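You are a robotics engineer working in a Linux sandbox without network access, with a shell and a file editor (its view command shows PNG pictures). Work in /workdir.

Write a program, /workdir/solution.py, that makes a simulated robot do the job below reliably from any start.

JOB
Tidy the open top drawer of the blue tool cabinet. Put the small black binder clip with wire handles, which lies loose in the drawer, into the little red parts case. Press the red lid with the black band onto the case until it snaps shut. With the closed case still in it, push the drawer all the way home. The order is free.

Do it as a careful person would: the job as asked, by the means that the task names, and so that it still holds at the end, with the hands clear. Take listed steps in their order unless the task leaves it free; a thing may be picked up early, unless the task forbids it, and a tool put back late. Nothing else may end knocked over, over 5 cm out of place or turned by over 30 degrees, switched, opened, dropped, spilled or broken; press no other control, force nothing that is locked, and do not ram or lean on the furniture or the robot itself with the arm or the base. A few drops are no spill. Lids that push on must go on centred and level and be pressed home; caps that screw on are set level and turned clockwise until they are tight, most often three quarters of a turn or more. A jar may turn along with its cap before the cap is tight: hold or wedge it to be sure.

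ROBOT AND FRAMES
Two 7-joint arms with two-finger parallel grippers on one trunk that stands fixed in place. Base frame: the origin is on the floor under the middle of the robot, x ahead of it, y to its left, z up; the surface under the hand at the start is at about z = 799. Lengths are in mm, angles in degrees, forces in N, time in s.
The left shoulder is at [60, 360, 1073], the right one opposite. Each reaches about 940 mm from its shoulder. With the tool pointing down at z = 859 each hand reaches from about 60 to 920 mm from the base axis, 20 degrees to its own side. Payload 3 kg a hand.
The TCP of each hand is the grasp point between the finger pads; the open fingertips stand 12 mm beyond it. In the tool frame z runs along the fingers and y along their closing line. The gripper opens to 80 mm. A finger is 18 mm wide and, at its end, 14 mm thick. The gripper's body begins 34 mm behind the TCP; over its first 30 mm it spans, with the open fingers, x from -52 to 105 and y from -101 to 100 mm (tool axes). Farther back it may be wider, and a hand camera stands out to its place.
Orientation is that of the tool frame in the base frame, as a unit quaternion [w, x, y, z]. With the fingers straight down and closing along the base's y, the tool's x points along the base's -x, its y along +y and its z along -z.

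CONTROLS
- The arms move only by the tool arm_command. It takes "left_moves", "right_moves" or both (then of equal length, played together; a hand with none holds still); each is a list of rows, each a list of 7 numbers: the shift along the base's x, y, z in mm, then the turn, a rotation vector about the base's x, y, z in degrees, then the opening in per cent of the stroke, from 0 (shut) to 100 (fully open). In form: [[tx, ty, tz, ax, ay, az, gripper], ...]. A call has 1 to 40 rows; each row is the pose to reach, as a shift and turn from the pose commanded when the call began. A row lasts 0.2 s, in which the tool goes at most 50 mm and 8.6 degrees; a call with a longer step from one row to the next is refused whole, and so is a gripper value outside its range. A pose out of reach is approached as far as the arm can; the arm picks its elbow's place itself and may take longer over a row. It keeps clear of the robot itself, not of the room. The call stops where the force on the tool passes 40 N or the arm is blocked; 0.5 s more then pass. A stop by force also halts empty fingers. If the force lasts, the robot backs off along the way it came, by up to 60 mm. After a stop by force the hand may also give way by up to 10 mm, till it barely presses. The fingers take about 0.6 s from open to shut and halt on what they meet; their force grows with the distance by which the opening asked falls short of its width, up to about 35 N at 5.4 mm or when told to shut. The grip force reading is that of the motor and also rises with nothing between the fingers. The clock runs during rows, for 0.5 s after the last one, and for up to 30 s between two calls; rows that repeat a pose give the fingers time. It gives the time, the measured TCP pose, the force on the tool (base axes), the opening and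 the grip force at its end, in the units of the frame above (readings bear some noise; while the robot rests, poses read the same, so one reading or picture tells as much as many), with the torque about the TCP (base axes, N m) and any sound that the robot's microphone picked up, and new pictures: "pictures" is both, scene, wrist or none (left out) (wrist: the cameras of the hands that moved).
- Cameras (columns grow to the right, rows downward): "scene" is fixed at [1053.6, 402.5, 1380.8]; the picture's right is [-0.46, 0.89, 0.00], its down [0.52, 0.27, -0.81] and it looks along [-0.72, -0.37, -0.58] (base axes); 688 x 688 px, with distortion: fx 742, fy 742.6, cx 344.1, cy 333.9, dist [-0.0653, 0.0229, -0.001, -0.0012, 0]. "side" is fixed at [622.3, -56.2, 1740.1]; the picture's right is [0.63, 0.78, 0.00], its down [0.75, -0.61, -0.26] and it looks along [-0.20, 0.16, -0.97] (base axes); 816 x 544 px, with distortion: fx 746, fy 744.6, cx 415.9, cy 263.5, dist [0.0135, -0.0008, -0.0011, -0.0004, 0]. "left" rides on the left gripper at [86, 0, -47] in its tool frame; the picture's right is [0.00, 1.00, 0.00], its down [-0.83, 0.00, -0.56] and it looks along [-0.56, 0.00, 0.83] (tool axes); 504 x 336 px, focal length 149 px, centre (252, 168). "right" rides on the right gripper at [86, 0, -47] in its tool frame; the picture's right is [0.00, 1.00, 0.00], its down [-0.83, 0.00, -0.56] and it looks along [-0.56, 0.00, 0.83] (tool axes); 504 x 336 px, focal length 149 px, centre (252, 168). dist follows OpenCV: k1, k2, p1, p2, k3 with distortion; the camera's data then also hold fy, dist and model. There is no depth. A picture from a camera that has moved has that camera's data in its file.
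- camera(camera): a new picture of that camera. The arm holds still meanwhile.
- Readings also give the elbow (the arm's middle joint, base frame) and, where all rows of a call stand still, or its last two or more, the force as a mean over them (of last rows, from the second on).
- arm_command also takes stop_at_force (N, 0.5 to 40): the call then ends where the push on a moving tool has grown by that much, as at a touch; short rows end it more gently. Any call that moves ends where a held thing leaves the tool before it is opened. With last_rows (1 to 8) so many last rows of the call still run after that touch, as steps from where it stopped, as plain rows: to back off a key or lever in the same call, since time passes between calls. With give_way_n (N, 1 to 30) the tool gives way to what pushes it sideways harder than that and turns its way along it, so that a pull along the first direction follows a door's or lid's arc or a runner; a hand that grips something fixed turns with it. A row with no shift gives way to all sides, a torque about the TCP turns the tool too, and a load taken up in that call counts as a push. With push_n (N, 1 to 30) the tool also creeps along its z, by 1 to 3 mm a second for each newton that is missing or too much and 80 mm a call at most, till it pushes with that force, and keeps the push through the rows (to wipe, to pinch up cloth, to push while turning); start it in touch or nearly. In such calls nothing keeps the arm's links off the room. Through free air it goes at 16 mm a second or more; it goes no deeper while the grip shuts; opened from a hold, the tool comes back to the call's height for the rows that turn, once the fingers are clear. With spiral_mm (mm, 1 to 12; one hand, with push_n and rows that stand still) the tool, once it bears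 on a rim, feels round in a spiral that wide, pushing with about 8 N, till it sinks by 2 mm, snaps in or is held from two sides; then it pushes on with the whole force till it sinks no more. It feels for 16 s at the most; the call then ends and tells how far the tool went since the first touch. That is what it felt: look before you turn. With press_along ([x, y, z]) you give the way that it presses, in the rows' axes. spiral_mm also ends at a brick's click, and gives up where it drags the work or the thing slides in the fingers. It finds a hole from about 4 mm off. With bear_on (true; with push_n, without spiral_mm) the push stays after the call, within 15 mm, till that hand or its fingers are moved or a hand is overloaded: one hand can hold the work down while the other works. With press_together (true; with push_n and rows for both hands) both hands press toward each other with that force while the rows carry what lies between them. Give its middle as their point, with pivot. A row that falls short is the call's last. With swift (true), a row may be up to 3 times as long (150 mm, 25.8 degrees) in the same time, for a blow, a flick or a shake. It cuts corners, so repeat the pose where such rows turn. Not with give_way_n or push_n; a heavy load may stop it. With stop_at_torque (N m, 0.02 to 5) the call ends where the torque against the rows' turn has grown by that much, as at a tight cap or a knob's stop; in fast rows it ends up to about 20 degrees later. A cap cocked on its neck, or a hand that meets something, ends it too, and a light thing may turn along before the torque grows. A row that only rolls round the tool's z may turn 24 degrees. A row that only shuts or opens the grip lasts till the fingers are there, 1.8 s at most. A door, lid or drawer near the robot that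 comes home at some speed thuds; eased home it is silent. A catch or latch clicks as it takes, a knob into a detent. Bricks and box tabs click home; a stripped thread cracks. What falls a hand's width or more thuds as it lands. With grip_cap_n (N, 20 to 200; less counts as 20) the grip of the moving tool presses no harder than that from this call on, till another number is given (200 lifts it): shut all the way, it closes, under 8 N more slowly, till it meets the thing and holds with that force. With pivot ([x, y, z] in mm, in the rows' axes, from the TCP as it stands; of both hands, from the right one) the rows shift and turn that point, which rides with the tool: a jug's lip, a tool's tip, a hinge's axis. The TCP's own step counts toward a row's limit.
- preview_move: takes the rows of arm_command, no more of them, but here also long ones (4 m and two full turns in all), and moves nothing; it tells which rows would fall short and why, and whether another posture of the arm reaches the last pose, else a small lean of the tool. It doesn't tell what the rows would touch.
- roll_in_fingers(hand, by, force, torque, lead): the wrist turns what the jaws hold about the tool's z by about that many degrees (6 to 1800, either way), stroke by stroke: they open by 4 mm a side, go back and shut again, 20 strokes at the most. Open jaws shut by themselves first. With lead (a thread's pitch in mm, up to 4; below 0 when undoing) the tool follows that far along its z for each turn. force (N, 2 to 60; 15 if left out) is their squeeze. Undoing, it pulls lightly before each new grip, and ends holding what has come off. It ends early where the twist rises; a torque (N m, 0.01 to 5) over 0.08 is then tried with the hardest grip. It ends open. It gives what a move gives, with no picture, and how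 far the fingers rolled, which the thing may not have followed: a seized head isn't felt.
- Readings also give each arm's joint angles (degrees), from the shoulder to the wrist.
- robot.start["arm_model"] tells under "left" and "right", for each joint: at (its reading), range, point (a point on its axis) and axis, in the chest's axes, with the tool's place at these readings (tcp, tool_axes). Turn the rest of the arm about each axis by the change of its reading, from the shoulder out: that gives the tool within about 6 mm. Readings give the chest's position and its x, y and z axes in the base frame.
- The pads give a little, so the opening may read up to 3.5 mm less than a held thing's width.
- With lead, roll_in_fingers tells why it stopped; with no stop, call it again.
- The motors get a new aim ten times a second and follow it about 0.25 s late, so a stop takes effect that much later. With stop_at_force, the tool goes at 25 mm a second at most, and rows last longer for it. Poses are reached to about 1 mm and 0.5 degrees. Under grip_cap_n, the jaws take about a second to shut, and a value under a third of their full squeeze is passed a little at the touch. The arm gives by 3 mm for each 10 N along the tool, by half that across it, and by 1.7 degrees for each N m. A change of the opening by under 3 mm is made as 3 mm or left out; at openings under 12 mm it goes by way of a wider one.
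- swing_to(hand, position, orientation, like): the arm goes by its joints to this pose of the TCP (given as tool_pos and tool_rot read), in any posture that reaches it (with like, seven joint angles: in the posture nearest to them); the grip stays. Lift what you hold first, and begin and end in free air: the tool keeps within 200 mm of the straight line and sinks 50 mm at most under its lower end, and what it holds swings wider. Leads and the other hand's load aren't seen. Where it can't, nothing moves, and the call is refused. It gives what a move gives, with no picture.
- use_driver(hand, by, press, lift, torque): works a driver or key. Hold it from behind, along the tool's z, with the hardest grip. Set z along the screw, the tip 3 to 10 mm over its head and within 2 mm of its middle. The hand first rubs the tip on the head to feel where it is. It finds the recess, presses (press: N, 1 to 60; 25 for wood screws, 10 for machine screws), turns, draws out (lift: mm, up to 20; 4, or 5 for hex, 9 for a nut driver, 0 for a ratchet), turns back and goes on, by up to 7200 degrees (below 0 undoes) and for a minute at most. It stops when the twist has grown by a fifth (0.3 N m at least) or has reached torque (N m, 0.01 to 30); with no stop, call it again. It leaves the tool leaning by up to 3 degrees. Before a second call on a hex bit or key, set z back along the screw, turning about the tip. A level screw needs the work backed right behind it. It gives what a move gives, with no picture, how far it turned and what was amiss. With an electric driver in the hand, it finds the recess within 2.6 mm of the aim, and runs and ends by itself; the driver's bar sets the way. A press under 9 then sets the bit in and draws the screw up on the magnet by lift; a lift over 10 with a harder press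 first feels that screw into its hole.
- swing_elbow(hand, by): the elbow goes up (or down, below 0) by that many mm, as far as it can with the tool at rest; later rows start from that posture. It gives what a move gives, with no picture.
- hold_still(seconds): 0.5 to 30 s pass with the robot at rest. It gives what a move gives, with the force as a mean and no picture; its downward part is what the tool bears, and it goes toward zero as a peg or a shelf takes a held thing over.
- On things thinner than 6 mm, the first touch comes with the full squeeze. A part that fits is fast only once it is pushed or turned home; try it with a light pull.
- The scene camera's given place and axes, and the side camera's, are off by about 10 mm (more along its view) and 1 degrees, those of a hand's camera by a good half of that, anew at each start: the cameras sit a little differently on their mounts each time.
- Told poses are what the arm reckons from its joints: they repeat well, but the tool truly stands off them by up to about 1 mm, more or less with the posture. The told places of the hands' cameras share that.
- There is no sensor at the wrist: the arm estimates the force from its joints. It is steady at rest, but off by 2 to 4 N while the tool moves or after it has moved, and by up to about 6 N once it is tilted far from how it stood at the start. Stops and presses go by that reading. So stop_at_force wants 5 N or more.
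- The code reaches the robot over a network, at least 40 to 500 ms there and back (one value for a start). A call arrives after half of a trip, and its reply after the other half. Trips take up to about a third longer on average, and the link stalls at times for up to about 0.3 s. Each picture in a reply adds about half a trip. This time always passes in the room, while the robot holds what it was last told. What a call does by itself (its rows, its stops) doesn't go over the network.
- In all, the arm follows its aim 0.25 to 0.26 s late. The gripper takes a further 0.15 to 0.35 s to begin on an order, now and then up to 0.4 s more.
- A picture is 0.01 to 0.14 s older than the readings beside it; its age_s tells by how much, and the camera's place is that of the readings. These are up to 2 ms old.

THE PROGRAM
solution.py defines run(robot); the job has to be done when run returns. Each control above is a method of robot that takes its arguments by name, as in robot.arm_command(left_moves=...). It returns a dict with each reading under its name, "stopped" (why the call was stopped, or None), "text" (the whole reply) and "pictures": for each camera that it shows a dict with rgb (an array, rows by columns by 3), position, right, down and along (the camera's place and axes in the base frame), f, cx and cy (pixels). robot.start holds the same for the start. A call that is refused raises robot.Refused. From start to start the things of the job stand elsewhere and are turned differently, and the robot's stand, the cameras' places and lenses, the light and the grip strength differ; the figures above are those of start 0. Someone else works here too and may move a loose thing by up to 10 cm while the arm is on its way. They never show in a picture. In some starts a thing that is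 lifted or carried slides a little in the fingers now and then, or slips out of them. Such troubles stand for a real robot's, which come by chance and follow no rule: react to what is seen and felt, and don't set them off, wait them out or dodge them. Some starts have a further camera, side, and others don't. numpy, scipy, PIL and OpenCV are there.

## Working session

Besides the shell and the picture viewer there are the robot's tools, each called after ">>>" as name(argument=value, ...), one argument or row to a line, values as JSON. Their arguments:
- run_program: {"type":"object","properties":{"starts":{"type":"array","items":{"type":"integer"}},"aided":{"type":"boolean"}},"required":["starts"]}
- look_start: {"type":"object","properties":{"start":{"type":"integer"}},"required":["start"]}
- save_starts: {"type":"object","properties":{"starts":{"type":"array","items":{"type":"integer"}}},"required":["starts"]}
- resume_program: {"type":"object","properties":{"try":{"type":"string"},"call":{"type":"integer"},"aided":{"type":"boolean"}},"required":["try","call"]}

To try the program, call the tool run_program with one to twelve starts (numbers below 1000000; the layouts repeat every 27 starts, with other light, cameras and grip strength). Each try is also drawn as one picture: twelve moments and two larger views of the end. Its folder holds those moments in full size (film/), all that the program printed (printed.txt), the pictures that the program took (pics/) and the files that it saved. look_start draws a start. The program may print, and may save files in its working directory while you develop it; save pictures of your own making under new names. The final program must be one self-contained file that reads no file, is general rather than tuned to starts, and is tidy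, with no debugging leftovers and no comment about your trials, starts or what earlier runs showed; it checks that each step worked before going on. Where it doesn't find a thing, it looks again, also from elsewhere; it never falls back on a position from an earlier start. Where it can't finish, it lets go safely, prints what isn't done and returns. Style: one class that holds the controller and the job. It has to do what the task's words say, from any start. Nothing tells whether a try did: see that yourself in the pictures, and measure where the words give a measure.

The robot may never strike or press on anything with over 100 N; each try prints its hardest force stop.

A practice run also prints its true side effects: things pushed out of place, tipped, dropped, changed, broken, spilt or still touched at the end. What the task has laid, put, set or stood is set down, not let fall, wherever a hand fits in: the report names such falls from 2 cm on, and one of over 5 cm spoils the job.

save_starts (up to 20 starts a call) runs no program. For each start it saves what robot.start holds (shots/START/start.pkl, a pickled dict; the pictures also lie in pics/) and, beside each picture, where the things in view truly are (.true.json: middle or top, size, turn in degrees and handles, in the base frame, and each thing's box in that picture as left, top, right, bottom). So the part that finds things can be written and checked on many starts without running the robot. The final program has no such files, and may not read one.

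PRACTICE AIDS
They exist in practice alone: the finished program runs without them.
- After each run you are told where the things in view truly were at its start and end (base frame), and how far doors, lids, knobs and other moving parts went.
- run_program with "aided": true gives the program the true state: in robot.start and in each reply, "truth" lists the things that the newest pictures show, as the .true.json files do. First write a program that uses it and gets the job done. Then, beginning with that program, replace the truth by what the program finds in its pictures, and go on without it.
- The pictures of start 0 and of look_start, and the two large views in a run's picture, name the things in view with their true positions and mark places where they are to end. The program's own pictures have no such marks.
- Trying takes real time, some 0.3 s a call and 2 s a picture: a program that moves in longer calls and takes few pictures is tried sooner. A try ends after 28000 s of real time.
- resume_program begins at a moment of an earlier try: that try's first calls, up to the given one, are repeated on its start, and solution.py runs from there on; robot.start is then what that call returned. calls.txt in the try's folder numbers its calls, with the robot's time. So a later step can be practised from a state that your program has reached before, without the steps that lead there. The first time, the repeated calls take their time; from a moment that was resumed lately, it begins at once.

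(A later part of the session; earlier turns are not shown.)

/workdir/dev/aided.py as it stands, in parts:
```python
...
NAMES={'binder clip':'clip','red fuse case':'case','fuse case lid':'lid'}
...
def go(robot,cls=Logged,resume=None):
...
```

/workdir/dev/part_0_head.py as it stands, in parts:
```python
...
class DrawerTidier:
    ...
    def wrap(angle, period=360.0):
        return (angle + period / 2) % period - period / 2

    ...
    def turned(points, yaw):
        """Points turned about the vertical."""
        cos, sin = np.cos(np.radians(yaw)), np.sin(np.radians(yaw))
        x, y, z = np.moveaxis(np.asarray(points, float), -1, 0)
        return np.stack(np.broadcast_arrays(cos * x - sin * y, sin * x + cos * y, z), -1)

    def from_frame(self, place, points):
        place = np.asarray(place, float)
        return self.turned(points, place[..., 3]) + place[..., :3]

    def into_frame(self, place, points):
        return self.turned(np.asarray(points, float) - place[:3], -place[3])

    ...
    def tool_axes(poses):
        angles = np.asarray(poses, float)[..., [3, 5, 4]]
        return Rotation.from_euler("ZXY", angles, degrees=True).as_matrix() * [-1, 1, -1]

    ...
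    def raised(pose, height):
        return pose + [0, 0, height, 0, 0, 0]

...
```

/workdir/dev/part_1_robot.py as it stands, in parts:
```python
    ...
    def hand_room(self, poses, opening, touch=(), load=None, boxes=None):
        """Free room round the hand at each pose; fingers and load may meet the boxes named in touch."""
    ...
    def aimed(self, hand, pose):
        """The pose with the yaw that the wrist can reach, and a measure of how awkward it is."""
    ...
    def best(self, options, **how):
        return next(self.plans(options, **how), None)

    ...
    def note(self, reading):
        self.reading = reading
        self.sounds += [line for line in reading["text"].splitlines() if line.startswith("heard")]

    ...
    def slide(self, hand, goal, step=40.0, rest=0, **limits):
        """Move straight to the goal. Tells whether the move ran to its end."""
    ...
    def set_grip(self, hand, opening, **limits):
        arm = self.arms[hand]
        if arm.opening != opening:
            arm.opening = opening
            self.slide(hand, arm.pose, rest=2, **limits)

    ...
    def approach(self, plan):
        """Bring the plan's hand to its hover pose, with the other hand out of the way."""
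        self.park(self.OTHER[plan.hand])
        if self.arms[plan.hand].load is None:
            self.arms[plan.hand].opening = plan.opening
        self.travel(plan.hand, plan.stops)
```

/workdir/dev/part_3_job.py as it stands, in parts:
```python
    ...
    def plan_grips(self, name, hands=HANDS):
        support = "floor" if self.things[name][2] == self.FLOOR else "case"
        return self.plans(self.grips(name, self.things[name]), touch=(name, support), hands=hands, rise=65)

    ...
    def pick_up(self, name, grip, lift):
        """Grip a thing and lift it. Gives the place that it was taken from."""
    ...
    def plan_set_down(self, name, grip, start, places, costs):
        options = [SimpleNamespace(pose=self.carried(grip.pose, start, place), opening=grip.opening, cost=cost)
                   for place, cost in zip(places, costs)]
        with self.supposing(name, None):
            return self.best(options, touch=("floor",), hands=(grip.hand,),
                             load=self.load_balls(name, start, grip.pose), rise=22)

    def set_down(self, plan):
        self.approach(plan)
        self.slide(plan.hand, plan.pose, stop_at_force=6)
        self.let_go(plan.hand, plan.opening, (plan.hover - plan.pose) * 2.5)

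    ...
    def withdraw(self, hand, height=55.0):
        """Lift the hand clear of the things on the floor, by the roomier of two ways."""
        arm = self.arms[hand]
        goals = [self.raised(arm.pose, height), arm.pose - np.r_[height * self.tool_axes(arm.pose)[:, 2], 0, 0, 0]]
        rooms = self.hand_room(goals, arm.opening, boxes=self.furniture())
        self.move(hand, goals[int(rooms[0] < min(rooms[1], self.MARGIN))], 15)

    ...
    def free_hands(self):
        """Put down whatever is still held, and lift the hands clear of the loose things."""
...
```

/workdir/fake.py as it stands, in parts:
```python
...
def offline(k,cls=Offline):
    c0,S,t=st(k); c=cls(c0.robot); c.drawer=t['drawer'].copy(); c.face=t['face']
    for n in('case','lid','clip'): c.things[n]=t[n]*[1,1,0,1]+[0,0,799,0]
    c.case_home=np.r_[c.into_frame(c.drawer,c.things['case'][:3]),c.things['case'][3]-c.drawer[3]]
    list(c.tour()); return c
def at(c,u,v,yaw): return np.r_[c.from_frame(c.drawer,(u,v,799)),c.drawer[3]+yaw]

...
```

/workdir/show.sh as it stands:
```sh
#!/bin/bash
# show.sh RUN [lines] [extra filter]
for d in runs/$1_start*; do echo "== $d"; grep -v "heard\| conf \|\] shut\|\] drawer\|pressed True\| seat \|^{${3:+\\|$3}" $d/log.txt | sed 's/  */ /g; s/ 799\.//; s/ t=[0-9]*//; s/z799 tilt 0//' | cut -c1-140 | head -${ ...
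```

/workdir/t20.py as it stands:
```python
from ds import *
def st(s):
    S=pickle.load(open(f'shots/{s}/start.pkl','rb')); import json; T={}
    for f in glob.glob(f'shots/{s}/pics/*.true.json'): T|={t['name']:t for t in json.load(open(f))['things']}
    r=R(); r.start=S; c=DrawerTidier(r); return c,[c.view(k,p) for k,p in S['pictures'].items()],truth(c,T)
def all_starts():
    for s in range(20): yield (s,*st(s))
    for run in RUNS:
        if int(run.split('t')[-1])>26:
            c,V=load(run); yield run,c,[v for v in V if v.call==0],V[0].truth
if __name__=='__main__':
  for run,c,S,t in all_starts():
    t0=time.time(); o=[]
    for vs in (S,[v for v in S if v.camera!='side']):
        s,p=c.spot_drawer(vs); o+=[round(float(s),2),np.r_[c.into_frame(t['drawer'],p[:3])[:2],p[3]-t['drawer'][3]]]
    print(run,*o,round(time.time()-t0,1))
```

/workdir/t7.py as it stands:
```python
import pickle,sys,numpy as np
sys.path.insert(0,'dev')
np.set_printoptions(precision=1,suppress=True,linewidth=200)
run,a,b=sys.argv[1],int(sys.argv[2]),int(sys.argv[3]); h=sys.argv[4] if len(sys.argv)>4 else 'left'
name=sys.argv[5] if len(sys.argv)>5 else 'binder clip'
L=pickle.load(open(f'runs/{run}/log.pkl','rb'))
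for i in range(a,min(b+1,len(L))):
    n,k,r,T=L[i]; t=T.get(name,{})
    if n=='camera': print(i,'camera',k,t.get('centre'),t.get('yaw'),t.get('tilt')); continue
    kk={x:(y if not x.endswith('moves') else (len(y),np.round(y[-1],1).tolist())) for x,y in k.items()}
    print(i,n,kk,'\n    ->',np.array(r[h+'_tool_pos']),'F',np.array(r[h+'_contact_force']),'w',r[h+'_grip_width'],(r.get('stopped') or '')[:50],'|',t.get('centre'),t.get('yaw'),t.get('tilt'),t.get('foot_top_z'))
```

```bash
cd /workdir; ./show.sh 018 40 "found lid\|in case True\|surveyed" | cut -c1-130
```

```text
== runs/018_start10
[27] found case [181.6 64.4 52.5] 0.86 err [-1 1 0] 
[38] found clip [ 263.7 185.9 -146. ] lying 0.47 err [1 1 1] 
[46] OPEN WIDER True 351 371.5
[46] pick clip left [253.7 200.8 814. -41. 0. 0. ] w 32
[63] pick lid left [ 130.7 -150.3 814. -90. 0. 0. ] w 52
 [86] !! stopped in row 3 (left hand): the force on the tool passed its limit at 43 N (the readings are from after the stop); the 
[87] pressed False [ 2.4 -1. -8.5]
[103] pick case left [ 183.4 61.2 833. -128.4 0. 0. ] w 50
[110] set down [ 209.6 -14. 833. -128.8 0. 0. ]
[119] found case [209. -14.4 50.9] 0.85 err [1 0 0] 
The job is done.
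== runs/018_start11
[32] found case [159.5 58.1 176.9] 1.02 err [-2 0 0] 
[38] found clip [192.2 196. 174. ] lying 0.29 err [-69 4 1] 
[38] pick clip left [193.7 210.9 816.9 -96. 30. 0. ] w 32
[40] DOUBT clip ['0.29', '0.49'] err [-69 4 1] 
Setback: the clip is no longer where it was
[52] found clip [242.5 240.3 174. ] lying 0.43 err [-2 0 1] 
[60] OPEN WIDER True 350 370.4
[60] pick clip left [244.2 256.2 816.4 84. -20. 0. ] w 32
[77] pick lid left [ 131.1 -149.8 814. -90. 0. 0. ] w 52
The job is done.
== runs/018_start4
[27] found case [ 237.9 -124.2 170.7] 1.03 err [ 1 -1 1] 
[37] found clip [ 69.2 116.6 20. ] lying 0.54 err [ 1 0 -1] 
[45] OPEN WIDER True 350 369.9
[45] pinch clip [ 69.2 116.6 20. ] left [ 68. 115.4 814.4 -170. -15. 0. ] open 80.0 by [ 76.6 -64.3 0. ]
[67] found clip [142.7 49.7 18. ] lying 0.50 0.25 0.20 err [ 0 -1 0] 
[67] pick case right [ 237.9 -124.2 833. -9.3 0. 0. ] w 50
[77] set down [ 237.9 -123.2 833. -29.1 0. 0. ]
[87] found case [ 237.6 -123.3 150.9] 1.01 err [ 1 -1 0] 
[87] pick clip right [148.3 32.6 814. 108. 0. 0. ] w 32
[107] pick lid right [ 131.6 -149.7 814. 90.1 0. 0. ] w 52
The job is done.
== runs/018_start5
[30] found case [ 244.9 -213.1 72.2] 1.03 err [ 1 -1 0] 
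[46] found clip [ 38.5 128. -160. ] lying 0.44 err [0 0 0] 
[54] OPEN WIDER True 351 369.6
[54] pinch clip [ 38.5 128. -160. ] left [ 43.7 129.9 815.2 -170. -25. 0. ] open 80.0 by [ 99.6 -83.6 0. ]
[80] found clip [ 15.4 63.5 166. ] lying 0.38 0.13 0.15 err [ 0 -1 -179] z786 tilt 166
[80] drag clip [ 15.4 63.5 166. ] left [ 37.6 28.5 825.7 -165. -25. 0. ] open 80.0 by [122.2 -44.5 0. ]
[91] NOT FOUND clip lying ['0.13', '0.13'] 
[103] found clip [ 15. 63.9 166. ] lying 0.41 0.22 0.15 err [ 0 -1 -179] z786 tilt 166
[103] drag clip [ 15. 63.9 166. ] left [ 37.3 121.3 825.7 165. -25. 0. ] open 80.0 by [122.2 -44.5 0. ]
[123] found clip [ 17.6 64.3 166. ] lying 0.44 0.24 0.16 err [ 3 0 -179] z786 tilt 166
[123] drag clip [ 17.6 64.3 166. ] left [ 39.8 29.3 825.7 -165. -25. 0. ] open 80.0 by [122.2 -44.5 0. ]
[144] found clip [ 15. 64.6 166. ] lying 0.42 0.24 0.16 err [ 0 0 -179] z786 tilt 166
[144] drag clip [ 15. 64.6 166. ] left [ 37.3 122. 825.7 165. -25. 0. ] open 80.0 by [122.2 -44.5 0. ]
[163] found clip [ 20.2 62.1 172. ] lying 0.41 0.18 0.14 err [ 1 -1 -177] z786 tilt 166
[163] drag clip [ 20.2 62.1 172. ] left [ 41.2 28.4 825.7 -165. -25. 0. ] open 80.0 by [122.2 -44.5 0. ]
[182] found clip [ 17.7 62.3 170. ] lying 0.40 0.23 0.12 err [ -1 0 -179] z786 tilt 166
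[182] drag clip [ 17.7 62.3 170. ] left [ 39.2 28.2 825.7 -165. -25. 0. ] open 80.0 by [122.2 -44.5 0. ]
[201] found clip [ 22.7 60.8 172. ] lying 0.44 0.18 0.16 err [ 1 0 -179] z786 tilt 166
[201] drag clip [ 22.7 60.8 172. ] left [ 46.6 126.1 829.7 165. -25. 0. ] open 80.0 by [122.2 -44.5 0. ]
[212] NOT FOUND clip lying ['0.35', '0.10'] 
[224] found clip [ 22.5 60. 172. ] lying 0.45 0.23 0.15 err [ 1 -1 -179] z786 tilt 166
[224] drag clip [ 22.5 60. 172. ] left [ 34.2 79.1 829.7 -180. -25. 0. ] open 0.0 by [122.2 -44.5 0. ]
[242] found clip [ 22.2 60.4 170. ] lying 0.52 0.23 0.21 err [ 0 0 179] z786 tilt 166
[242] drag clip [ 22.2 60.4 170. ] left [ 34.6 79. 829.7 -180. -25. 0. ] open 0.0 by [122.2 -44.5 0. ]
[255] NOT FOUND clip lying ['0.30', '0.09'] 
[269] found clip [ 23.5 60.2 170. ] lying 0.39 0.24 0.13 err [ 1 -1 -180] z786 tilt 166
[269] drag clip [ 23.5 60.2 170. ] left [ 32.7 72.2 825.7 -180. -25. 0. ] open 0.0 by [122.2 -44.5 0. ]
[288] found clip [ 23. 59.2 170. ] lying 0.51 0.24 0.20 err [ -1 -1 -180] z786 tilt 166
[288] drag clip [ 23. 59.2 170. ] left [ 35.4 77.8 829.7 -180. -25. 0. ] open 0.0 by [122.2 -44.5 0. ]
[309] found clip [ 25.3 58.5 168. ] lying 0.39 0.23 0.21 err [ -1 -1 -179] z786 tilt 166
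[309] pick case right [ 258.3 -171.7 838. -17.8 0. 0. ] w 3
[320] set down [ 234.2 -171.7 838. -17.8 0. 0. ]
[330] found case [ 221.3 -214.4 72.4] 1.01 err [ 1 -1 0] 
[330] drag clip [ 25.3 58.5 168. ] left [ 73.3 42. 829.9 45. 30. 0. ] open 80.0 by [122.2 -44.5 0. ]
[355] found clip [ 27.5 58.2 170. ] lying 0.46 0.30 0.20 err [ 2 -2 -178] z786 tilt 166
[355] drag clip [ 27.5 58.2 170. ] left [ 40. 77.6 829.7 165. -25. 0. ] open 0.0 by [122.2 -44.5 0. ]
[374] found clip [ 26.2 59.6 170. ] lying 0.45 0.30 0.20 err [ 0 0 -177] z786 tilt 166
[374] drag clip [ 26.2 59.6 170. ] left [ 38.7 79. 829.7 165. -25. 0. ] open 0.0 by [122.2 -44.5 0. ]
[395] found clip [ 26.9 59. 164. ] lying 0.36 0.22 0.15 err [ 0 -1 178] z786 tilt 166
[395] drag clip [ 26.9 59. 164. ] left [ 41.2 75.9 829.7 -180. -25. 0. ] open 0.0 by [122.2 -44.5 0. ]
== runs/018_start8
[29] found case [ 98.4 241.2 32.8] 1.02 err [-1 0 0] 
[38] found clip [208.2 164.9 114. ] lying 0.46 err [0 0 3] 
[38] stroke case [ 98.4 241.2 32.8] left [ 99.9 238.6 839.9 -60. 30. 0. ] open 0 by [ 11.8 -67. 0. ]
[51] found case [119. 184.6 30.2] 1.01 err [1 0 0] 
[51] pick clip left [224.6 172.3 814. 24. 0. 0. ] w 32
[73] pick lid right [ 130.9 -150.1 814. -90. 0. 0. ] w 52
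[102] pick case left [ 98.5 173.4 833. -150.7 0. 0. ] w 50
[111] set down [ 89. 200.7 833. -137.9 0. 0. ]
[121] found case [108.2 218.2 41.5] 0.84 err [ 0 0 -1] 
The job is done.
== runs/018_start9
[29] found case [ 65.4 226.7 141.1] 1.01 err [-1 1 0] 
[38] found clip [ 242.5 122. -146. ] lying 0.51 err [-1 0 -1] 
[38] pick case left [ 99.2 199.4 838. 51.1 0. 0. ] w 3
Setback: the case does not lie where it was expected
[43] pick case left [ 66.6 136.8 835.9 -39. 42. 0. ] w 50
[50] set down [104.5 211.9 835.9 -49.3 42. 0. ]
[59] found case [100.1 216.8 130.8] 0.87 err [0 1 0] 
[59] pick clip left [230.8 139.4 816.9 124. 30. 0. ] w 32
[79] pick lid left [ 131.8 -151.2 814. -89.9 0. 0. ] w 52
[104] pick case left [119.6 193.8 835.9 -49.9 30. 0. ] w 50
[111] set down [ 90.9 209.2 835.9 -39.3 30. 0. ]
[120] found case [ 68.1 226.7 140.5] 0.92 err [ 0 1 -1] 
The job is done.
```

```bash
cd /workdir && python3 t7.py 018_start5 61 69 left | cut -c1-190; python3 t7.py 018_start5 250 254 left | cut -c1-190;  python3 t7.py 018_start5 275 278 left | cut -c1-190; ./show.sh 018 400 | grep -A300 "018_start5" | sed -n '42,62p' | cut -c1-130
```

```text
61 camera {'camera': 'left'} [397.0, 177.0, 807.0] -160.0 0
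62 arm_command {'left_moves': (1, [0.0, 0.0, -24.2, 0.0, 0.0, 0.0, 100.0]), 'stop_at_force': 8} 
    -> [403.8 179.5 819.7] F [ 1.7 -0.7  0.3] w 80.2  | [397.0, 177.0, 807.0] -160.0 0 [799.0, 816.0]
63 arm_command {'left_moves': (5, [0.0, 0.0, -10.0, 0.0, 0.0, 0.0, 100.0]), 'stop_at_force': 5} 
    -> [404.1 179.2 813.6] F [ 0.1 -0.1 -0.4] w 80.2 stopped in row 5 (left hand): the force on the too | [397.0, 177.0, 807.0] -160.0 0 [799.0, 816.0]
64 arm_command {'left_moves': (1, [0.0, 0.0, 1.0, 0.0, 0.0, 0.0, 100.0])} 
    -> [404.  179.1 814.9] F [ 0.9  0.7 -0.3] w 80.2  | [397.0, 177.0, 807.0] -160.0 0 [799.0, 816.0]
65 arm_command {'left_moves': (3, [0.0, 0.0, 0.0, 0.0, 0.0, 0.0, 0.0]), 'grip_cap_n': 20} 
    -> [404.  179.  814.6] F [0.  0.2 0.1] w 0.0  | [379.0, 147.0, 807.0] -8.0 143 [784.0, 830.0]
66 arm_command {'left_moves': (3, [0.0, 0.0, 0.0, 0.0, 0.0, 0.0, 100.0]), 'grip_cap_n': 200} 
    -> [404.  179.1 814.7] F [0.  0.1 0.7] w 79.4  | [375.0, 114.0, 801.0] -15.0 166 [786.0, 816.0]
67 arm_command {'left_moves': (4, [0.0, 0.0, 55.0, 0.0, 0.0, 0.0, 100.0])} 
    -> [403.2 178.9 869.6] F [ 0.3  1.  -0.6] w 79.4  | [375.0, 114.0, 801.0] -15.0 166 [786.0, 816.0]
68 camera {'camera': 'scene'} [375.0, 114.0, 801.0] -15.0 166
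69 camera {'camera': 'left'} [375.0, 114.0, 801.0] -15.0 166
250 arm_command {'left_moves': (9, [0.0, 0.0, -17.0, 0.0, 0.0, 0.0, 0.0]), 'stop_at_force': 5} 
    -> [394.7 128.  830.6] F [-1.2 -1.3 -0.7] w 0.0 stopped in row 8 (left hand): the force on the too | [382.0, 110.0, 801.0] -9.0 166 [786.0, 816.0]
251 arm_command {'left_moves': (22, [122.2, -44.4, -1.5, 0.0, 0.0, 0.0, 0.0]), 'stop_at_force': 20} 
    -> [516.4  83.4 829.3] F [-1.4  1.7  0.5] w 0.0  | [383.0, 110.0, 801.0] -10.0 166 [786.0, 816.0]
252 arm_command {'left_moves': (4, [0.0, 0.0, 55.0, 0.0, 0.0, 0.0, 0.0])} 
    -> [516.1  83.5 884.1] F [-1.1  1.  -1.2] w 0.0  | [383.0, 110.0, 801.0] -10.0 166 [786.0, 816.0]
253 camera {'camera': 'scene'} [383.0, 110.0, 801.0] -10.0 166
254 camera {'camera': 'left'} [383.0, 110.0, 801.0] -10.0 166
275 arm_command {'left_moves': (9, [0.0, 0.0, -17.0, 0.0, 0.0, 0.0, 0.0]), 'stop_at_force': 5} 
    -> [392.1 121.6 830.6] F [ 1.   1.  -1.2] w 0.0 stopped in row 6 (left hand): the force on the too | [383.0, 110.0, 801.0] -10.0 166 [786.0, 815.0]
276 arm_command {'left_moves': (22, [122.2, -44.4, -1.5, 0.0, 0.0, 0.0, 0.0]), 'stop_at_force': 20} 
    -> [513.8  77.2 829.2] F [-1.5 -0.4 -0.9] w 0.0  | [384.0, 109.0, 801.0] -10.0 166 [786.0, 816.0]
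277 arm_command {'left_moves': (4, [0.0, 0.0, 55.0, 0.0, 0.0, 0.0, 0.0])} 
    -> [514.4  76.9 883.9] F [-1.  -0.5 -2.3] w 0.0  | [384.0, 109.0, 801.0] -10.0 166 [786.0, 816.0]
278 camera {'camera': 'scene'} [384.0, 109.0, 801.0] -10.0 166
[395] found clip [ 26.9 59. 164. ] lying 0.36 0.22 0.15 err [ 0 -1 178] z786 tilt 166
[395] drag clip [ 26.9 59. 164. ] left [ 41.2 75.9 829.7 -180. -25. 0. ] open 0.0 by [122.2 -44.5 0. ]
[416] found clip [ 26.9 58.7 166. ] lying 0.36 0.27 0.22 err [ 0 0 -180] z786 tilt 166
[416] pinch clip [ 26.9 58.7 166. ] left [ 34.3 61.5 815.2 -174. -25. 0. ] open 80.0 by [122.2 -44.5 0. ]
 [424] !! stopped in row 1 (left hand): the force on the tool passed its limit at 40 N (the readings are from after the stop); the
[438] found clip [ 27.5 36.2 166. ] lying 0.49 0.27 0.22 err [ 0 -1 -180] z786 tilt 166
[438] pinch clip [ 27.5 36.2 166. ] left [ 36. 43.2 815.2 -164. -25. 0. ] open 80.0 by [122.2 -44.5 0. ]
 [446] !! stopped in row 1 (left hand): the force on the tool passed its limit at 40 N (the readings are from after the stop); the
[459] found clip [ 155.7 -16.8 -166. ] lying 0.57 0.21 0.22 err [ 2 0 -179] z786 tilt 166
[459] pick clip left [151.3 0.7 814. -76. 0. 0. ] w 32
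[481] in case True lying 0.54 0.18 0.16 [790.0, 820.0]
[481] pick lid right [ 131.7 -149.3 815.4 90. 10. 0. ] w 52
[505] found lid [ 219.7 -213.6 71.7] 0.84 err [0 0 0] z839 tilt 0
The job is done.
== runs/018_start8
[27] found lid [ 130.9 -150.1 90. ] 0.86 err [-1 0 0] 
[29] found case [ 98.4 241.2 32.8] 1.02 err [-1 0 0] 
[38] found clip [208.2 164.9 114. ] lying 0.46 err [0 0 3] 
[38] surveyed [448.3 -99.4 0. -0.1] 311 12 home [ 99.5 241.5 33.1]
[38] stroke case [ 98.4 241.2 32.8] left [ 99.9 238.6 839.9 -60. 30. 0. ] open 0 by [ 11.8 -67. 0. ]
[51] found case [119. 184.6 30.2] 1.01 err [1 0 0] 
```

```bash
cd /workdir && cat > dev/exp_drag.py <<'EOF'
from aided import *
class Truth(Logged):
    def true(s,name):
        t=s.robot.T[[k for k,v in NAMES.items() if v==name][0]]
        yaw=t['yaw']+(180 if t['tilt']>150 else 0)
        return np.array([*t['centre'][:2],799,yaw])
    def setup(s):
        d=s.robot.T['top tool cabinet drawer']; yaw=round(np.degrees(np.arctan2(-d['axis'][1],-d['axis'][0]))/15)*15.
        s.drawer=np.r_[np.array([*d['centre'][:2],0])+s.turned((-103,0,0),yaw),yaw]; s.face=d['now']-18.5
        for n in('case','lid','clip'): s.things[n]=s.true(n)
class Exp(Truth):
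    def run(s):
        s.setup(); centre=s.from_frame(s.drawer,(170,20,799))
        C=[]
        for pitch,side in((0,0),(-25,0),(-25,1),(0,1),(45,0),(58,0)):
            for spot in((6,-16,14),(0,14,6)):
                if pitch==58 and spot[1]>0: continue
                for depth,step in((1.5,6),(0.3,3),(4,3)): C.append((pitch,side,spot,depth,step))
        for pitch,side,spot,depth,step in C:
            s.setup(); place=s.things['clip']; opts=[]
            for sg in(1,-1):
              for sd in((1,-1) if side else (0,)):
                way=s.turned((25*sg,0,0),place[3]); yaw=place[3]+(0 if sg>0 else 180)+(180 if pitch<0 else 0)
                pose=np.r_[s.from_frame(place,np.multiply(spot,(sg,1,1))),yaw,pitch,0]
                pose[:3]-=s.tool_axes(pose)@(-9*np.sign(pitch),sd*47,12)
                opts.append(SimpleNamespace(pose=pose,opening=80*side,onward=[np.r_[way,0,0,0]],cost=np.linalg.norm(place[:3]+way-centre)))
            plan=s.best(opts,touch=('clip','floor'),rise=40)
            if plan is None: print(pitch,side,spot,'no plan'); continue
            s.approach(plan); s.set_grip(plan.hand,plan.opening); h=plan.hand; arm=s.arms[h]
            s.slide(h,s.raised(plan.pose,10),stop_at_force=8)
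            t=not s.slide(h,s.raised(plan.pose,-8),2,stop_at_force=5); z=arm.pose[2]-plan.pose[2]
            s.slide(h,s.raised(arm.pose,-depth)); F=s.reading[h+'_contact_force'][2]; p0=s.true('clip')
            ok=s.slide(h,arm.pose+plan.onward[0],step,stop_at_force=25); p1=s.true('clip')
            d=s.into_frame(p0,p1[:3])
            print('pitch',pitch,'side',side,spot[:2],'depth',depth,'step',step,'| z %.1f F %.1f moved %.0f %.0f turn %.0f tilt %d'%(z,F,abs(d[0]),d[1],s.wrap(p1[3]-p0[3]),s.robot.T['binder clip']['tilt']),'' if t and ok else (t,ok),'lean',np.round(s.tool_axes(plan.pose)[:,2]@plan.onward[0][:3]/25,1))
            s.withdraw(h,40)
EOF
cat > solution.py <<'EOF'
import sys; sys.path.insert(0,'/workdir/dev')
import aided, exp_drag
def run(robot): aided.go(robot,exp_drag.Exp)
EOF
```

```text
(no output)
```

>>> run_program(
  starts=[6],
  aided=true,
)

```text
start 6: the program ran to its end; ended at 119 s after 61 calls; force stops 0; side effects: none; picture: runs/019_start6/film.png
truly, at the start (base frame, mm): binder clip middle [593.0, 95.0, 807.0], turned -133.0 degrees; red fuse case middle [471.0, 88.0, 819.0], turned 35.0 degrees; top tool cabinet drawer middle [531.0, 36.0, 841.0], slid to 330.0 (shut 0.0, open 375.0); lab oven door middle [686.0, 186.0, 1315.0], turned to 0.0 degrees (shut 0.0, open 110.0); lab oven heat dial middle [784.0, 63.0, 1032.0], turned to -0.0 degrees (shut 0.0, open 270.0); fuse case lid middle [658.0, -50.0, 806.0], turned 135.0 degrees
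truly, at the end (base frame, mm): binder clip middle [571.0, 74.0, 807.0], turned -133.0 degrees; red fuse case middle [519.0, 164.0, 819.0], turned 34.0 degrees; top tool cabinet drawer middle [531.0, 36.0, 841.0], slid to 330.1 (shut 0.0, open 375.0); fuse case lid middle [658.0, -50.0, 806.0], turned 135.0 degrees; lab oven heat dial middle [784.0, 63.0, 1032.0], turned to -0.0 degrees (shut 0.0, open 270.0); third tool cabinet drawer middle [764.0, 269.0, 547.0], slid to 0.0 (shut 0.0, open 375.0)
truly, parts that move: top tool cabinet drawer slides from 0 (shut) to 375 (open) mm: 330 at the start, 330 to 330.1 on the way, 330.1 at the end; lab oven door turns from 0 (shut) to 110 (open) degrees: 0 at the start, 0 to 0 on the way, 0 at the end; lab oven heat dial turns from 0 (shut) to 270 (open) degrees: -0 at the start, -0 to -0 on the way, -0 at the end; third tool cabinet drawer slides from 0 (shut) to 375 (open) mm: 0 at the start, 0 to 0 on the way, 0 at the end
58 0 (6, -16, 14) no plan | setbacks 0 leant 0 cpu 1 s
```

```bash
cd /workdir && cut -c1-130 runs/019_start6/log.txt
```

```text
pitch 0 side 0 (6, -16) depth 1.5 step 6 | z 2.5 F 3.6 moved 25 -0 turn 0 tilt 0  lean 0.0
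pitch 0 side 0 (6, -16) depth 0.3 step 3 | z 2.7 F 0.8 moved 14 -1 turn 0 tilt 0  lean 0.0
pitch 0 side 0 (6, -16) depth 4 step 3 | z 2.7 F 8.9 moved 23 1 turn 0 tilt 0  lean 0.0
pitch 0 side 0 (0, 14) depth 1.5 step 6 | z 1.0 F 4.2 moved 25 0 turn 0 tilt 0  lean 0.0
pitch 0 side 0 (0, 14) depth 0.3 step 3 | z 1.1 F 1.5 moved 11 -1 turn 0 tilt 0  lean 0.0
pitch 0 side 0 (0, 14) depth 4 step 3 | z 1.0 F 9.8 moved 24 1 turn 0 tilt 0  lean 0.0
-25 0 (6, -16, 14) no plan
-25 0 (6, -16, 14) no plan
-25 0 (6, -16, 14) no plan
-25 0 (0, 14, 6) no plan
-25 0 (0, 14, 6) no plan
-25 0 (0, 14, 6) no plan
-25 1 (6, -16, 14) no plan
-25 1 (6, -16, 14) no plan
-25 1 (6, -16, 14) no plan
-25 1 (0, 14, 6) no plan
-25 1 (0, 14, 6) no plan
-25 1 (0, 14, 6) no plan
pitch 0 side 1 (6, -16) depth 1.5 step 6 | z 2.0 F 4.2 moved 25 0 turn 0 tilt 0  lean 0.0
pitch 0 side 1 (6, -16) depth 0.3 step 3 | z 2.0 F 2.1 moved 13 -1 turn 0 tilt 0  lean 0.0
pitch 0 side 1 (6, -16) depth 4 step 3 | z 1.8 F 8.1 moved 25 -0 turn 0 tilt 0  lean 0.0
0 1 (0, 14, 6) no plan
0 1 (0, 14, 6) no plan
0 1 (0, 14, 6) no plan
45 0 (6, -16, 14) no plan
45 0 (6, -16, 14) no plan
45 0 (6, -16, 14) no plan
45 0 (0, 14, 6) no plan
45 0 (0, 14, 6) no plan
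45 0 (0, 14, 6) no plan
58 0 (6, -16, 14) no plan
58 0 (6, -16, 14) no plan
58 0 (6, -16, 14) no plan
```

```bash
cd /workdir && python3 - <<'EOF'
s=open('dev/exp_drag.py').read()
i=s.index('class Exp(Truth):')
s=s[:i]+'''class Exp(Truth):
    def confirm(s,name,view): s.things[name]=s.true(name); return s.things[name]
    def look(s,cam): s.note(s.robot.hold_still(seconds=0.5))
    def place_clip(s,u,v,yaw):
        for _ in range(3):
            try:
                s.setup(); goal=np.r_[s.from_frame(s.drawer,(u,v,799)),s.drawer[3]+yaw]; p=s.things['clip']
                if np.linalg.norm((p-goal)[:2])<12 and abs(s.wrap(p[3]-goal[3]))<8: return
                goal[3]=p[3]+s.wrap(goal[3]-p[3])
                for g in s.plan_grips('clip'):
                    if s.plan_set_down('clip',g,p,[goal],[0]): break
                st=s.pick_up('clip',g,25); s.set_down(s.plan_set_down('clip',g,st,[goal],[0]))
            except RuntimeError as e: print(e); s.free_hands()
    def run(s):
        C=[]
        for pitch,side,spots in((-25,0,((6,-16,14),(12,-21,16),(0,14,6))),(-25,1,((6,-16,14),(12,-21,16))),(45,0,((6,-16,14),(0,14,6))),(58,0,((0,-16,14),))):
            for spot in spots:
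                for depth,step in((1.5,6),(4,3)): C.append((pitch,side,spot,depth,step))
        for pitch,side,spot,depth,step in C:
            s.place_clip(90,20,0)
            s.setup(); place=s.things['clip']; opts=[]
            for sd in((1,-1) if side else (0,)):
                way=s.turned((25,0,0),place[3]); yaw=place[3]+(0 if pitch>0 else 180)
                pose=np.r_[s.from_frame(place,spot),yaw,pitch,0]
                pose[:3]-=s.tool_axes(pose)@(-9*np.sign(pitch),sd*47,12)
                opts.append(SimpleNamespace(pose=pose,opening=80*side,onward=[np.r_[way,0,0,0]],cost=0))
            plan=s.best(opts,touch=('clip','floor'),rise=30)
            if plan is None: print(pitch,side,spot,'no plan'); continue
            s.approach(plan); s.set_grip(plan.hand,plan.opening); h=plan.hand; arm=s.arms[h]
            s.slide(h,s.raised(plan.pose,10),stop_at_force=8)
            t=not s.slide(h,s.raised(plan.pose,-8),2,stop_at_force=5); z=arm.pose[2]-plan.pose[2]
            s.slide(h,s.raised(arm.pose,-depth)); F=s.reading[h+'_contact_force'][2]; p0=s.true('clip')
            ok=s.slide(h,arm.pose+plan.onward[0],step,stop_at_force=25); p1=s.true('clip')
            d=s.into_frame(p0,p1[:3])
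            print('pitch',pitch,'side',side,spot[:2],'depth',depth,'| z %.1f F %.1f moved %.0f %.0f turn %.0f tilt %d'%(z,F,abs(d[0]),d[1],s.wrap(p1[3]-p0[3]),s.robot.T['binder clip']['tilt']),'' if t and ok else (t,ok),'lean',np.round(s.tool_axes(plan.pose)[:,2]@plan.onward[0][:3]/25,1))
            s.withdraw(h,40)
'''
open('dev/exp_drag.py','w').write(s)
EOF
```

```text
(no output)
```

>>> run_program(
  starts=[2],
  aided=true,
)

```text
start 2: the program ran to its end; ended at 19 s after 9 calls; force stops 0; side effects: binder clip is still touched; picture: runs/020_start2/film.png
truly, at the start (base frame, mm): binder clip middle [448.0, -38.0, 807.0], turned -40.0 degrees; red fuse case middle [605.0, 55.0, 819.0], turned 124.0 degrees; top tool cabinet drawer middle [451.0, -100.0, 841.0], slid to 330.0 (shut 0.0, open 375.0); lab oven heat dial middle [649.0, -260.0, 1032.0], turned to 0.0 degrees (shut 0.0, open 270.0); lab oven door middle [666.0, -103.0, 1315.0], turned to 0.0 degrees (shut 0.0, open 110.0); fuse case lid middle [480.0, -250.0, 806.0], turned 90.0 degrees
truly, at the end (base frame, mm): binder clip middle [448.0, -39.0, 832.0], turned -40.0 degrees; red fuse case middle [605.0, 55.0, 819.0], turned 124.0 degrees; top tool cabinet drawer middle [451.0, -100.0, 841.0], slid to 330.0 (shut 0.0, open 375.0); fuse case lid middle [480.0, -250.0, 806.0], turned 90.0 degrees; lab oven heat dial middle [649.0, -260.0, 1032.0], turned to 0.0 degrees (shut 0.0, open 270.0); second tool cabinet drawer middle [781.0, -100.0, 694.0], slid to 0.0 (shut 0.0, open 375.0)
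truly, parts that move: top tool cabinet drawer slides from 0 (shut) to 375 (open) mm: 330 at the start, 330 to 330 on the way, 330 at the end; lab oven heat dial turns from 0 (shut) to 270 (open) degrees: 0 at the start, 0 to 0 on the way, 0 at the end; lab oven door turns from 0 (shut) to 110 (open) degrees: 0 at the start, 0 to 0 on the way, 0 at the end; second tool cabinet drawer slides from 0 (shut) to 375 (open) mm: 0 at the start, 0 to 0 on the way, 0 at the end
AttributeError: 'NoneType' object has no attribute 'pose' | setbacks 0 leant 0 cpu 1 s
```

```bash
cd /workdir && grep -v "pick\|set down" runs/020_start2/log.txt | cut -c1-130
```

```text
Traceback (most recent call last):
  File "/workdir/dev/aided.py", line 81, in go
    c.run()
    ~~~~~^^
  File "/workdir/dev/exp_drag.py", line 30, in run
    s.place_clip(90,20,0)
    ~~~~~~~~~~~~^^^^^^^^^
  File "/workdir/dev/exp_drag.py", line 22, in place_clip
  File "/workdir/dev/aided.py", line 59, in set_down
AttributeError: 'NoneType' object has no attribute 'pose'
```

```bash
cd /workdir && sed -i 's/s.place_clip(90,20,0)/s.place_clip(125,20,0)/' dev/exp_drag.py && python3 - <<'EOF'
from fake import *
c=offline(2)
for u in (115,125):
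  c.things['clip']=place=at(c,u,20,0)
  for pitch,spot in((-25,(6,-16,14)),(-25,(0,14,6)),(45,(6,-16,14)),(58,(0,-16,14))):
    pose=np.r_[c.from_frame(place,spot),place[3]+(0 if pitch>0 else 180),pitch,0]; pose[:3]-=c.tool_axes(pose)@(-9*np.sign(pitch),0,12)
    p=c.best([SimpleNamespace(pose=pose,opening=0,onward=[np.r_[c.turned((25,0,0),place[3]),0,0,0]],cost=0)],touch=('clip','floor'),rise=30)
    print(u,pitch,c.tool_axes(pose)[:,2].round(1),c.hand_room(pose,0,('clip','floor')),[c.aimed(h,pose)[1] for h in c.HANDS],p is not None)
EOF
```

```text
115 -25 [-0.4  0.  -0.9] [28.3] [0.0, 25.881531222305444] True
115 -25 [-0.4  0.  -0.9] [20.3] [0.0, 27.650858997006956] True
115 45 [-0.7 -0.  -0.7] [-27.4] [11.781755704185002, 0.0] False
115 58 [-0.8 -0.  -0.5] [-46.7] [18.373720981541737, 0.0] False
125 -25 [-0.4  0.  -0.9] [28.3] [0.45502401303883744, 25.596353039709445] True
125 -25 [-0.4  0.  -0.9] [20.3] [0.0, 27.343680189582187] True
125 45 [-0.7 -0.  -0.7] [-32.] [13.705871536424922, 0.0] False
125 58 [-0.8 -0.  -0.5] [-56.7] [20.31808986807306, 0.0] False
```

```bash
cd /workdir && sed -i 's/s.place_clip(125,20,0)/s.place_clip(125,20,0) if pitch<0 else s.place_clip(130,-10,90)/' dev/exp_drag.py
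```

```text
(no output)
```

>>> run_program(
  starts=[2],
  aided=true,
)

```text
start 2: the program ran to its end; ended at 429 s after 232 calls; force stops 0; side effects: none; picture: runs/021_start2/film.png
truly, at the start (base frame, mm): binder clip middle [448.0, -38.0, 807.0], turned -40.0 degrees; red fuse case middle [605.0, 55.0, 819.0], turned 124.0 degrees; top tool cabinet drawer middle [451.0, -100.0, 841.0], slid to 330.0 (shut 0.0, open 375.0); lab oven heat dial middle [649.0, -260.0, 1032.0], turned to 0.0 degrees (shut 0.0, open 270.0); lab oven door middle [666.0, -103.0, 1315.0], turned to 0.0 degrees (shut 0.0, open 110.0); fuse case lid middle [480.0, -250.0, 806.0], turned 90.0 degrees
truly, at the end (base frame, mm): binder clip middle [479.0, -86.0, 807.0], turned 90.0 degrees; red fuse case middle [605.0, 55.0, 819.0], turned 124.0 degrees; top tool cabinet drawer middle [451.0, -100.0, 841.0], slid to 329.8 (shut 0.0, open 375.0); fuse case lid middle [480.0, -250.0, 806.0], turned 90.0 degrees; lab oven heat dial middle [649.0, -260.0, 1032.0], turned to 0.0 degrees (shut 0.0, open 270.0)
truly, parts that move: top tool cabinet drawer slides from 0 (shut) to 375 (open) mm: 330 at the start, 329.8 to 330 on the way, 329.8 at the end; lab oven heat dial turns from 0 (shut) to 270 (open) degrees: 0 at the start, 0 to 0 on the way, 0 at the end; lab oven door turns from 0 (shut) to 110 (open) degrees: 0 at the start, 0 to 0 on the way, 0 at the end
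pitch 58 side 0 (0, -16) depth 4 | z 2.4 F 8.6 moved 24 -1 turn 0 tilt 0  lean -0.8 | setbacks 0 leant 0 cpu 3 s
```

```bash
cd /workdir && grep -v "pick\|set down" runs/021_start2/log.txt | cut -c1-130
```

```text
pitch -25 side 0 (6, -16) depth 1.5 | z 2.5 F 4.3 moved 25 -1 turn 0 tilt 0  lean -0.4
pitch -25 side 0 (6, -16) depth 4 | z 2.7 F 9.9 moved 24 -1 turn 0 tilt 0  lean -0.4
-25 0 (12, -21, 16) no plan
-25 0 (12, -21, 16) no plan
pitch -25 side 0 (0, 14) depth 1.5 | z 1.0 F 4.6 moved 25 -1 turn 0 tilt 0  lean -0.4
pitch -25 side 0 (0, 14) depth 4 | z 1.2 F 9.6 moved 25 0 turn 0 tilt 0  lean -0.4
pitch -25 side 1 (6, -16) depth 1.5 | z 1.8 F 4.6 moved 24 1 turn -1 tilt 0  lean -0.4
pitch -25 side 1 (6, -16) depth 4 | z 2.0 F 7.6 moved 24 0 turn 0 tilt 0  lean -0.4
-25 1 (12, -21, 16) no plan
-25 1 (12, -21, 16) no plan
   [126] !! stopped in row 7 (left hand): the held thing left the tool; the commanded pose is now the measured one
the left hand was stopped: stopped in row 7 (left hand): the held thing left the tool; the commanded pose is now the measured one
pitch 45 side 0 (6, -16) depth 1.5 | z 2.4 F 0.3 moved 25 0 turn 0 tilt 0  lean -0.7
pitch 45 side 0 (6, -16) depth 4 | z 2.6 F 8.1 moved 24 -1 turn 0 tilt 0  lean -0.7
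pitch 45 side 0 (0, 14) depth 1.5 | z 0.9 F 0.2 moved 25 0 turn 0 tilt 0  lean -0.7
pitch 45 side 0 (0, 14) depth 4 | z 0.8 F 10.7 moved 24 -1 turn 0 tilt 0  lean -0.7
pitch 58 side 0 (0, -16) depth 1.5 | z 2.4 F 2.0 moved 25 0 turn 0 tilt 0  lean -0.8
pitch 58 side 0 (0, -16) depth 4 | z 2.4 F 8.6 moved 24 -1 turn 0 tilt 0  lean -0.8
```

```bash
cd /workdir && sed -n '12,26p' runs/018_start10/log.txt | cut -c1-150; python3 t7.py 018_start10 73 101 left 'red fuse case' | grep -v camera | grep -- '->' | cut -c1-150; python3 t7.py 018_start10 75 77 left 'fuse case lid' | grep -- '->' | cut -c1-150;python3 t7.py 018_start10 86 90 left 'fuse case lid' | grep -- '->' | cut -c1-150
```

```text
[63 t=151] in case True lying 0.48 0.26 0.28 [803.0, 820.0]
[63 t=151] pick lid left [ 130.7 -150.3  814.   -90.     0.     0. ] w 52
[65 t=155]   conf lid 0.82 err [0 0 0] z799 tilt 0
[67 t=158]   conf lid 0.76 err [0 1 0] z799 tilt 0
[72 t=167]   conf case 0.67 err [-2 -3 -1] z799 tilt 0
[72 t=167]   seat [ 179.4   60.8  855.1 -128.4   -0.3    0. ] vs blind [-0.3 -0.1  1.1]
   [86] !! stopped in row 3 (left hand): the force on the tool passed its limit at 43 N (the readings are from after the stop); the commanded
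[87 t=194]   pressed False [ 2.4 -1.  -8.5]
[89 t=196]   conf case 0.94 err [ 0 -1 -1] z799 tilt 0
[89 t=196]   seat [ 183.3   61.6  847.3 -128.5   -0.5    0. ] vs blind [-0.3  0.3 -6.7]
   [96] !! heard: snap
[97 t=210]   pressed True [ 0.  -0.3 -0.1]
[103 t=218] found lid [183.4  61.2  51.6]  0.90 err [ 0  0 -1] z839 tilt 0
[103 t=218] pick case left [ 183.4   61.2  833.  -128.4    0.     0. ] w 50
[105 t=221]   conf case 0.82 err [ 0  0 -1] z799 tilt 0
    -> [438.6  12.1 877.2] F [-2.5  1.4  0.4] w 51.5  | [440.0, 15.0, 819.0] -128.0 0 [799.0, 839.0]
    -> [438.6  12.4 859.8] F [-1.5 -0.1  1. ] w 51.5  | [440.0, 15.0, 819.0] -128.0 0 [799.0, 839.0]
    -> [438.5  12.4 859.7] F [-1.5 -1.   1.1] w 51.5  | [440.0, 15.0, 819.0] -128.0 0 [799.0, 839.0]
    -> [438.6  12.5 854.2] F [-2.1  0.8  1.4] w 51.5 stopped in row 5 (left hand): the force on the too | [441.0, 15.0, 819.0] -128.0 0 [799.0, 839.0]
    -> [439.1  12.  854.1] F [-3.1  1.7  8. ] w 51.5  | [441.0, 14.0, 819.0] -128.0 0 [799.0, 839.0]
    -> [439.2  12.1 854.3] F [-3.6  0.8 14.3] w 51.5  | [441.0, 14.0, 819.0] -128.0 0 [799.0, 839.0]
    -> [439.4  12.  854.1] F [-3.   1.3 20.2] w 51.5  | [441.0, 14.0, 819.0] -128.0 0 [799.0, 839.0]
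    -> [439.7  11.8 852.7] F [-2.4  1.  23.4] w 51.5  | [441.0, 14.0, 819.0] -128.0 0 [799.0, 839.0]
    -> [439.   11.7 852.2] F [ 1.4  0.2 26.3] w 51.5  | [441.0, 14.0, 819.0] -128.0 0 [799.0, 839.0]
    -> [438.2  12.5 847.8] F [ 0.6 -3.2 21. ] w 51.5  | [440.0, 15.0, 819.0] -128.0 0 [799.0, 839.0]
    -> [438.2  12.6 846.7] F [-1.9 -2.6 25.2] w 51.8  | [440.0, 15.0, 819.0] -128.0 0 [799.0, 839.0]
    -> [438.7  12.4 846.5] F [-4.5 -0.2 32.2] w 51.8  | [441.0, 15.0, 819.0] -128.0 0 [798.0, 839.0]
    -> [439.5  12.1 846.3] F [-6.1  1.5 38.9] w 51.8  | [441.0, 14.0, 818.0] -128.0 0 [798.0, 839.0]
    -> [441.2  11.  846.6] F [-1.5 -1.4  0.7] w 51.8 stopped in row 3 (left hand): the force on the too | [443.0, 13.0, 819.0] -128.0 0 [799.0, 839.0]
    -> [440.8  11.5 846.6] F [-1.6 -0.9  0.1] w 51.8  | [443.0, 14.0, 819.0] -128.0 0 [799.0, 839.0]
    -> [437.6  12.8 881.6] F [ 1.  -1.2 -1.2] w 51.8  | [442.0, 14.0, 819.0] -128.0 0 [799.0, 839.0]
    -> [441.2  13.8 868.6] F [-0.6 -1.4  0.3] w 51.8  | [442.0, 14.0, 819.0] -128.0 0 [799.0, 839.0]
    -> [441.2  14.  851.5] F [-2.2 -0.1 -0.2] w 51.8  | [442.0, 14.0, 819.0] -128.0 0 [799.0, 839.0]
    -> [442.3  13.5 852.7] F [-2.2  0.  -1.3] w 51.8  | [442.0, 14.0, 819.0] -128.0 0 [799.0, 839.0]
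    -> [443.2  12.8 849. ] F [-0.1 -0.4  0.6] w 51.8 stopped in row 5 (left hand): the force on the too | [442.0, 13.0, 819.0] -128.0 0 [799.0, 839.0]
    -> [443.2  12.4 848.2] F [-0.7  0.2  5.3] w 51.8  | [443.0, 12.0, 819.0] -128.0 1 [799.0, 839.0]
    -> [443.3  12.7 847.7] F [-1.4 -0.1 10.4] w 51.8  | [442.0, 13.0, 819.0] -128.0 0 [799.0, 839.0]
    -> [443.   12.8 846.9] F [-1.8  0.6 16.5] w 51.8  | [443.0, 12.0, 819.0] -128.0 0 [799.0, 839.0]
    -> [442.3  12.9 847.2] F [-0.9  0.7 -0.3] w 51.8  | [442.0, 13.0, 819.0] -128.0 1 [799.0, 839.0]
    -> [442.4  12.8 847.2] F [-1.1  0.9 -0.5] w 63.7  | [442.0, 13.0, 819.0] -128.0 0 [799.0, 839.0]
    -> [442.   13.1 888.6] F [-0.8  0.2 -1.5] w 63.7  | [442.0, 13.0, 819.0] -128.0 0 [799.0, 839.0]
    -> [404.4 -48.9 924. ] F [-1.   0.  -1.3] w 79.9  | [442.0, 13.0, 819.0] -128.0 0 [799.0, 839.0]
    -> [438.5  12.4 859.7] F [-1.5 -1.   1.1] w 51.5  | [438.0, 12.0, 851.0] 52.0 0 [844.0, 858.0]
    -> [438.6  12.5 854.2] F [-2.1  0.8  1.4] w 51.5 stopped in row 5 (left hand): the force on the too | [438.0, 12.0, 846.0] 52.0 0 [839.0, 852.0]
    -> [439.1  12.  854.1] F [-3.1  1.7  8. ] w 51.5  | [439.0, 12.0, 845.0] 52.0 0 [839.0, 852.0]
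    -> [441.2  11.  846.6] F [-1.5 -1.4  0.7] w 51.8 stopped in row 3 (left hand): the force on the too | [441.0, 11.0, 846.0] 52.0 0 [839.0, 853.0]
    -> [440.8  11.5 846.6] F [-1.6 -0.9  0.1] w 51.8  | [440.0, 11.0, 846.0] 52.0 0 [839.0, 853.0]
    -> [437.6  12.8 881.6] F [ 1.  -1.2 -1.2] w 51.8  | [437.0, 13.0, 881.0] 51.0 2 [873.0, 888.0]
    -> [441.2  13.8 868.6] F [-0.6 -1.4  0.3] w 51.8  | [441.0, 14.0, 868.0] 51.0 2 [860.0, 876.0]
```

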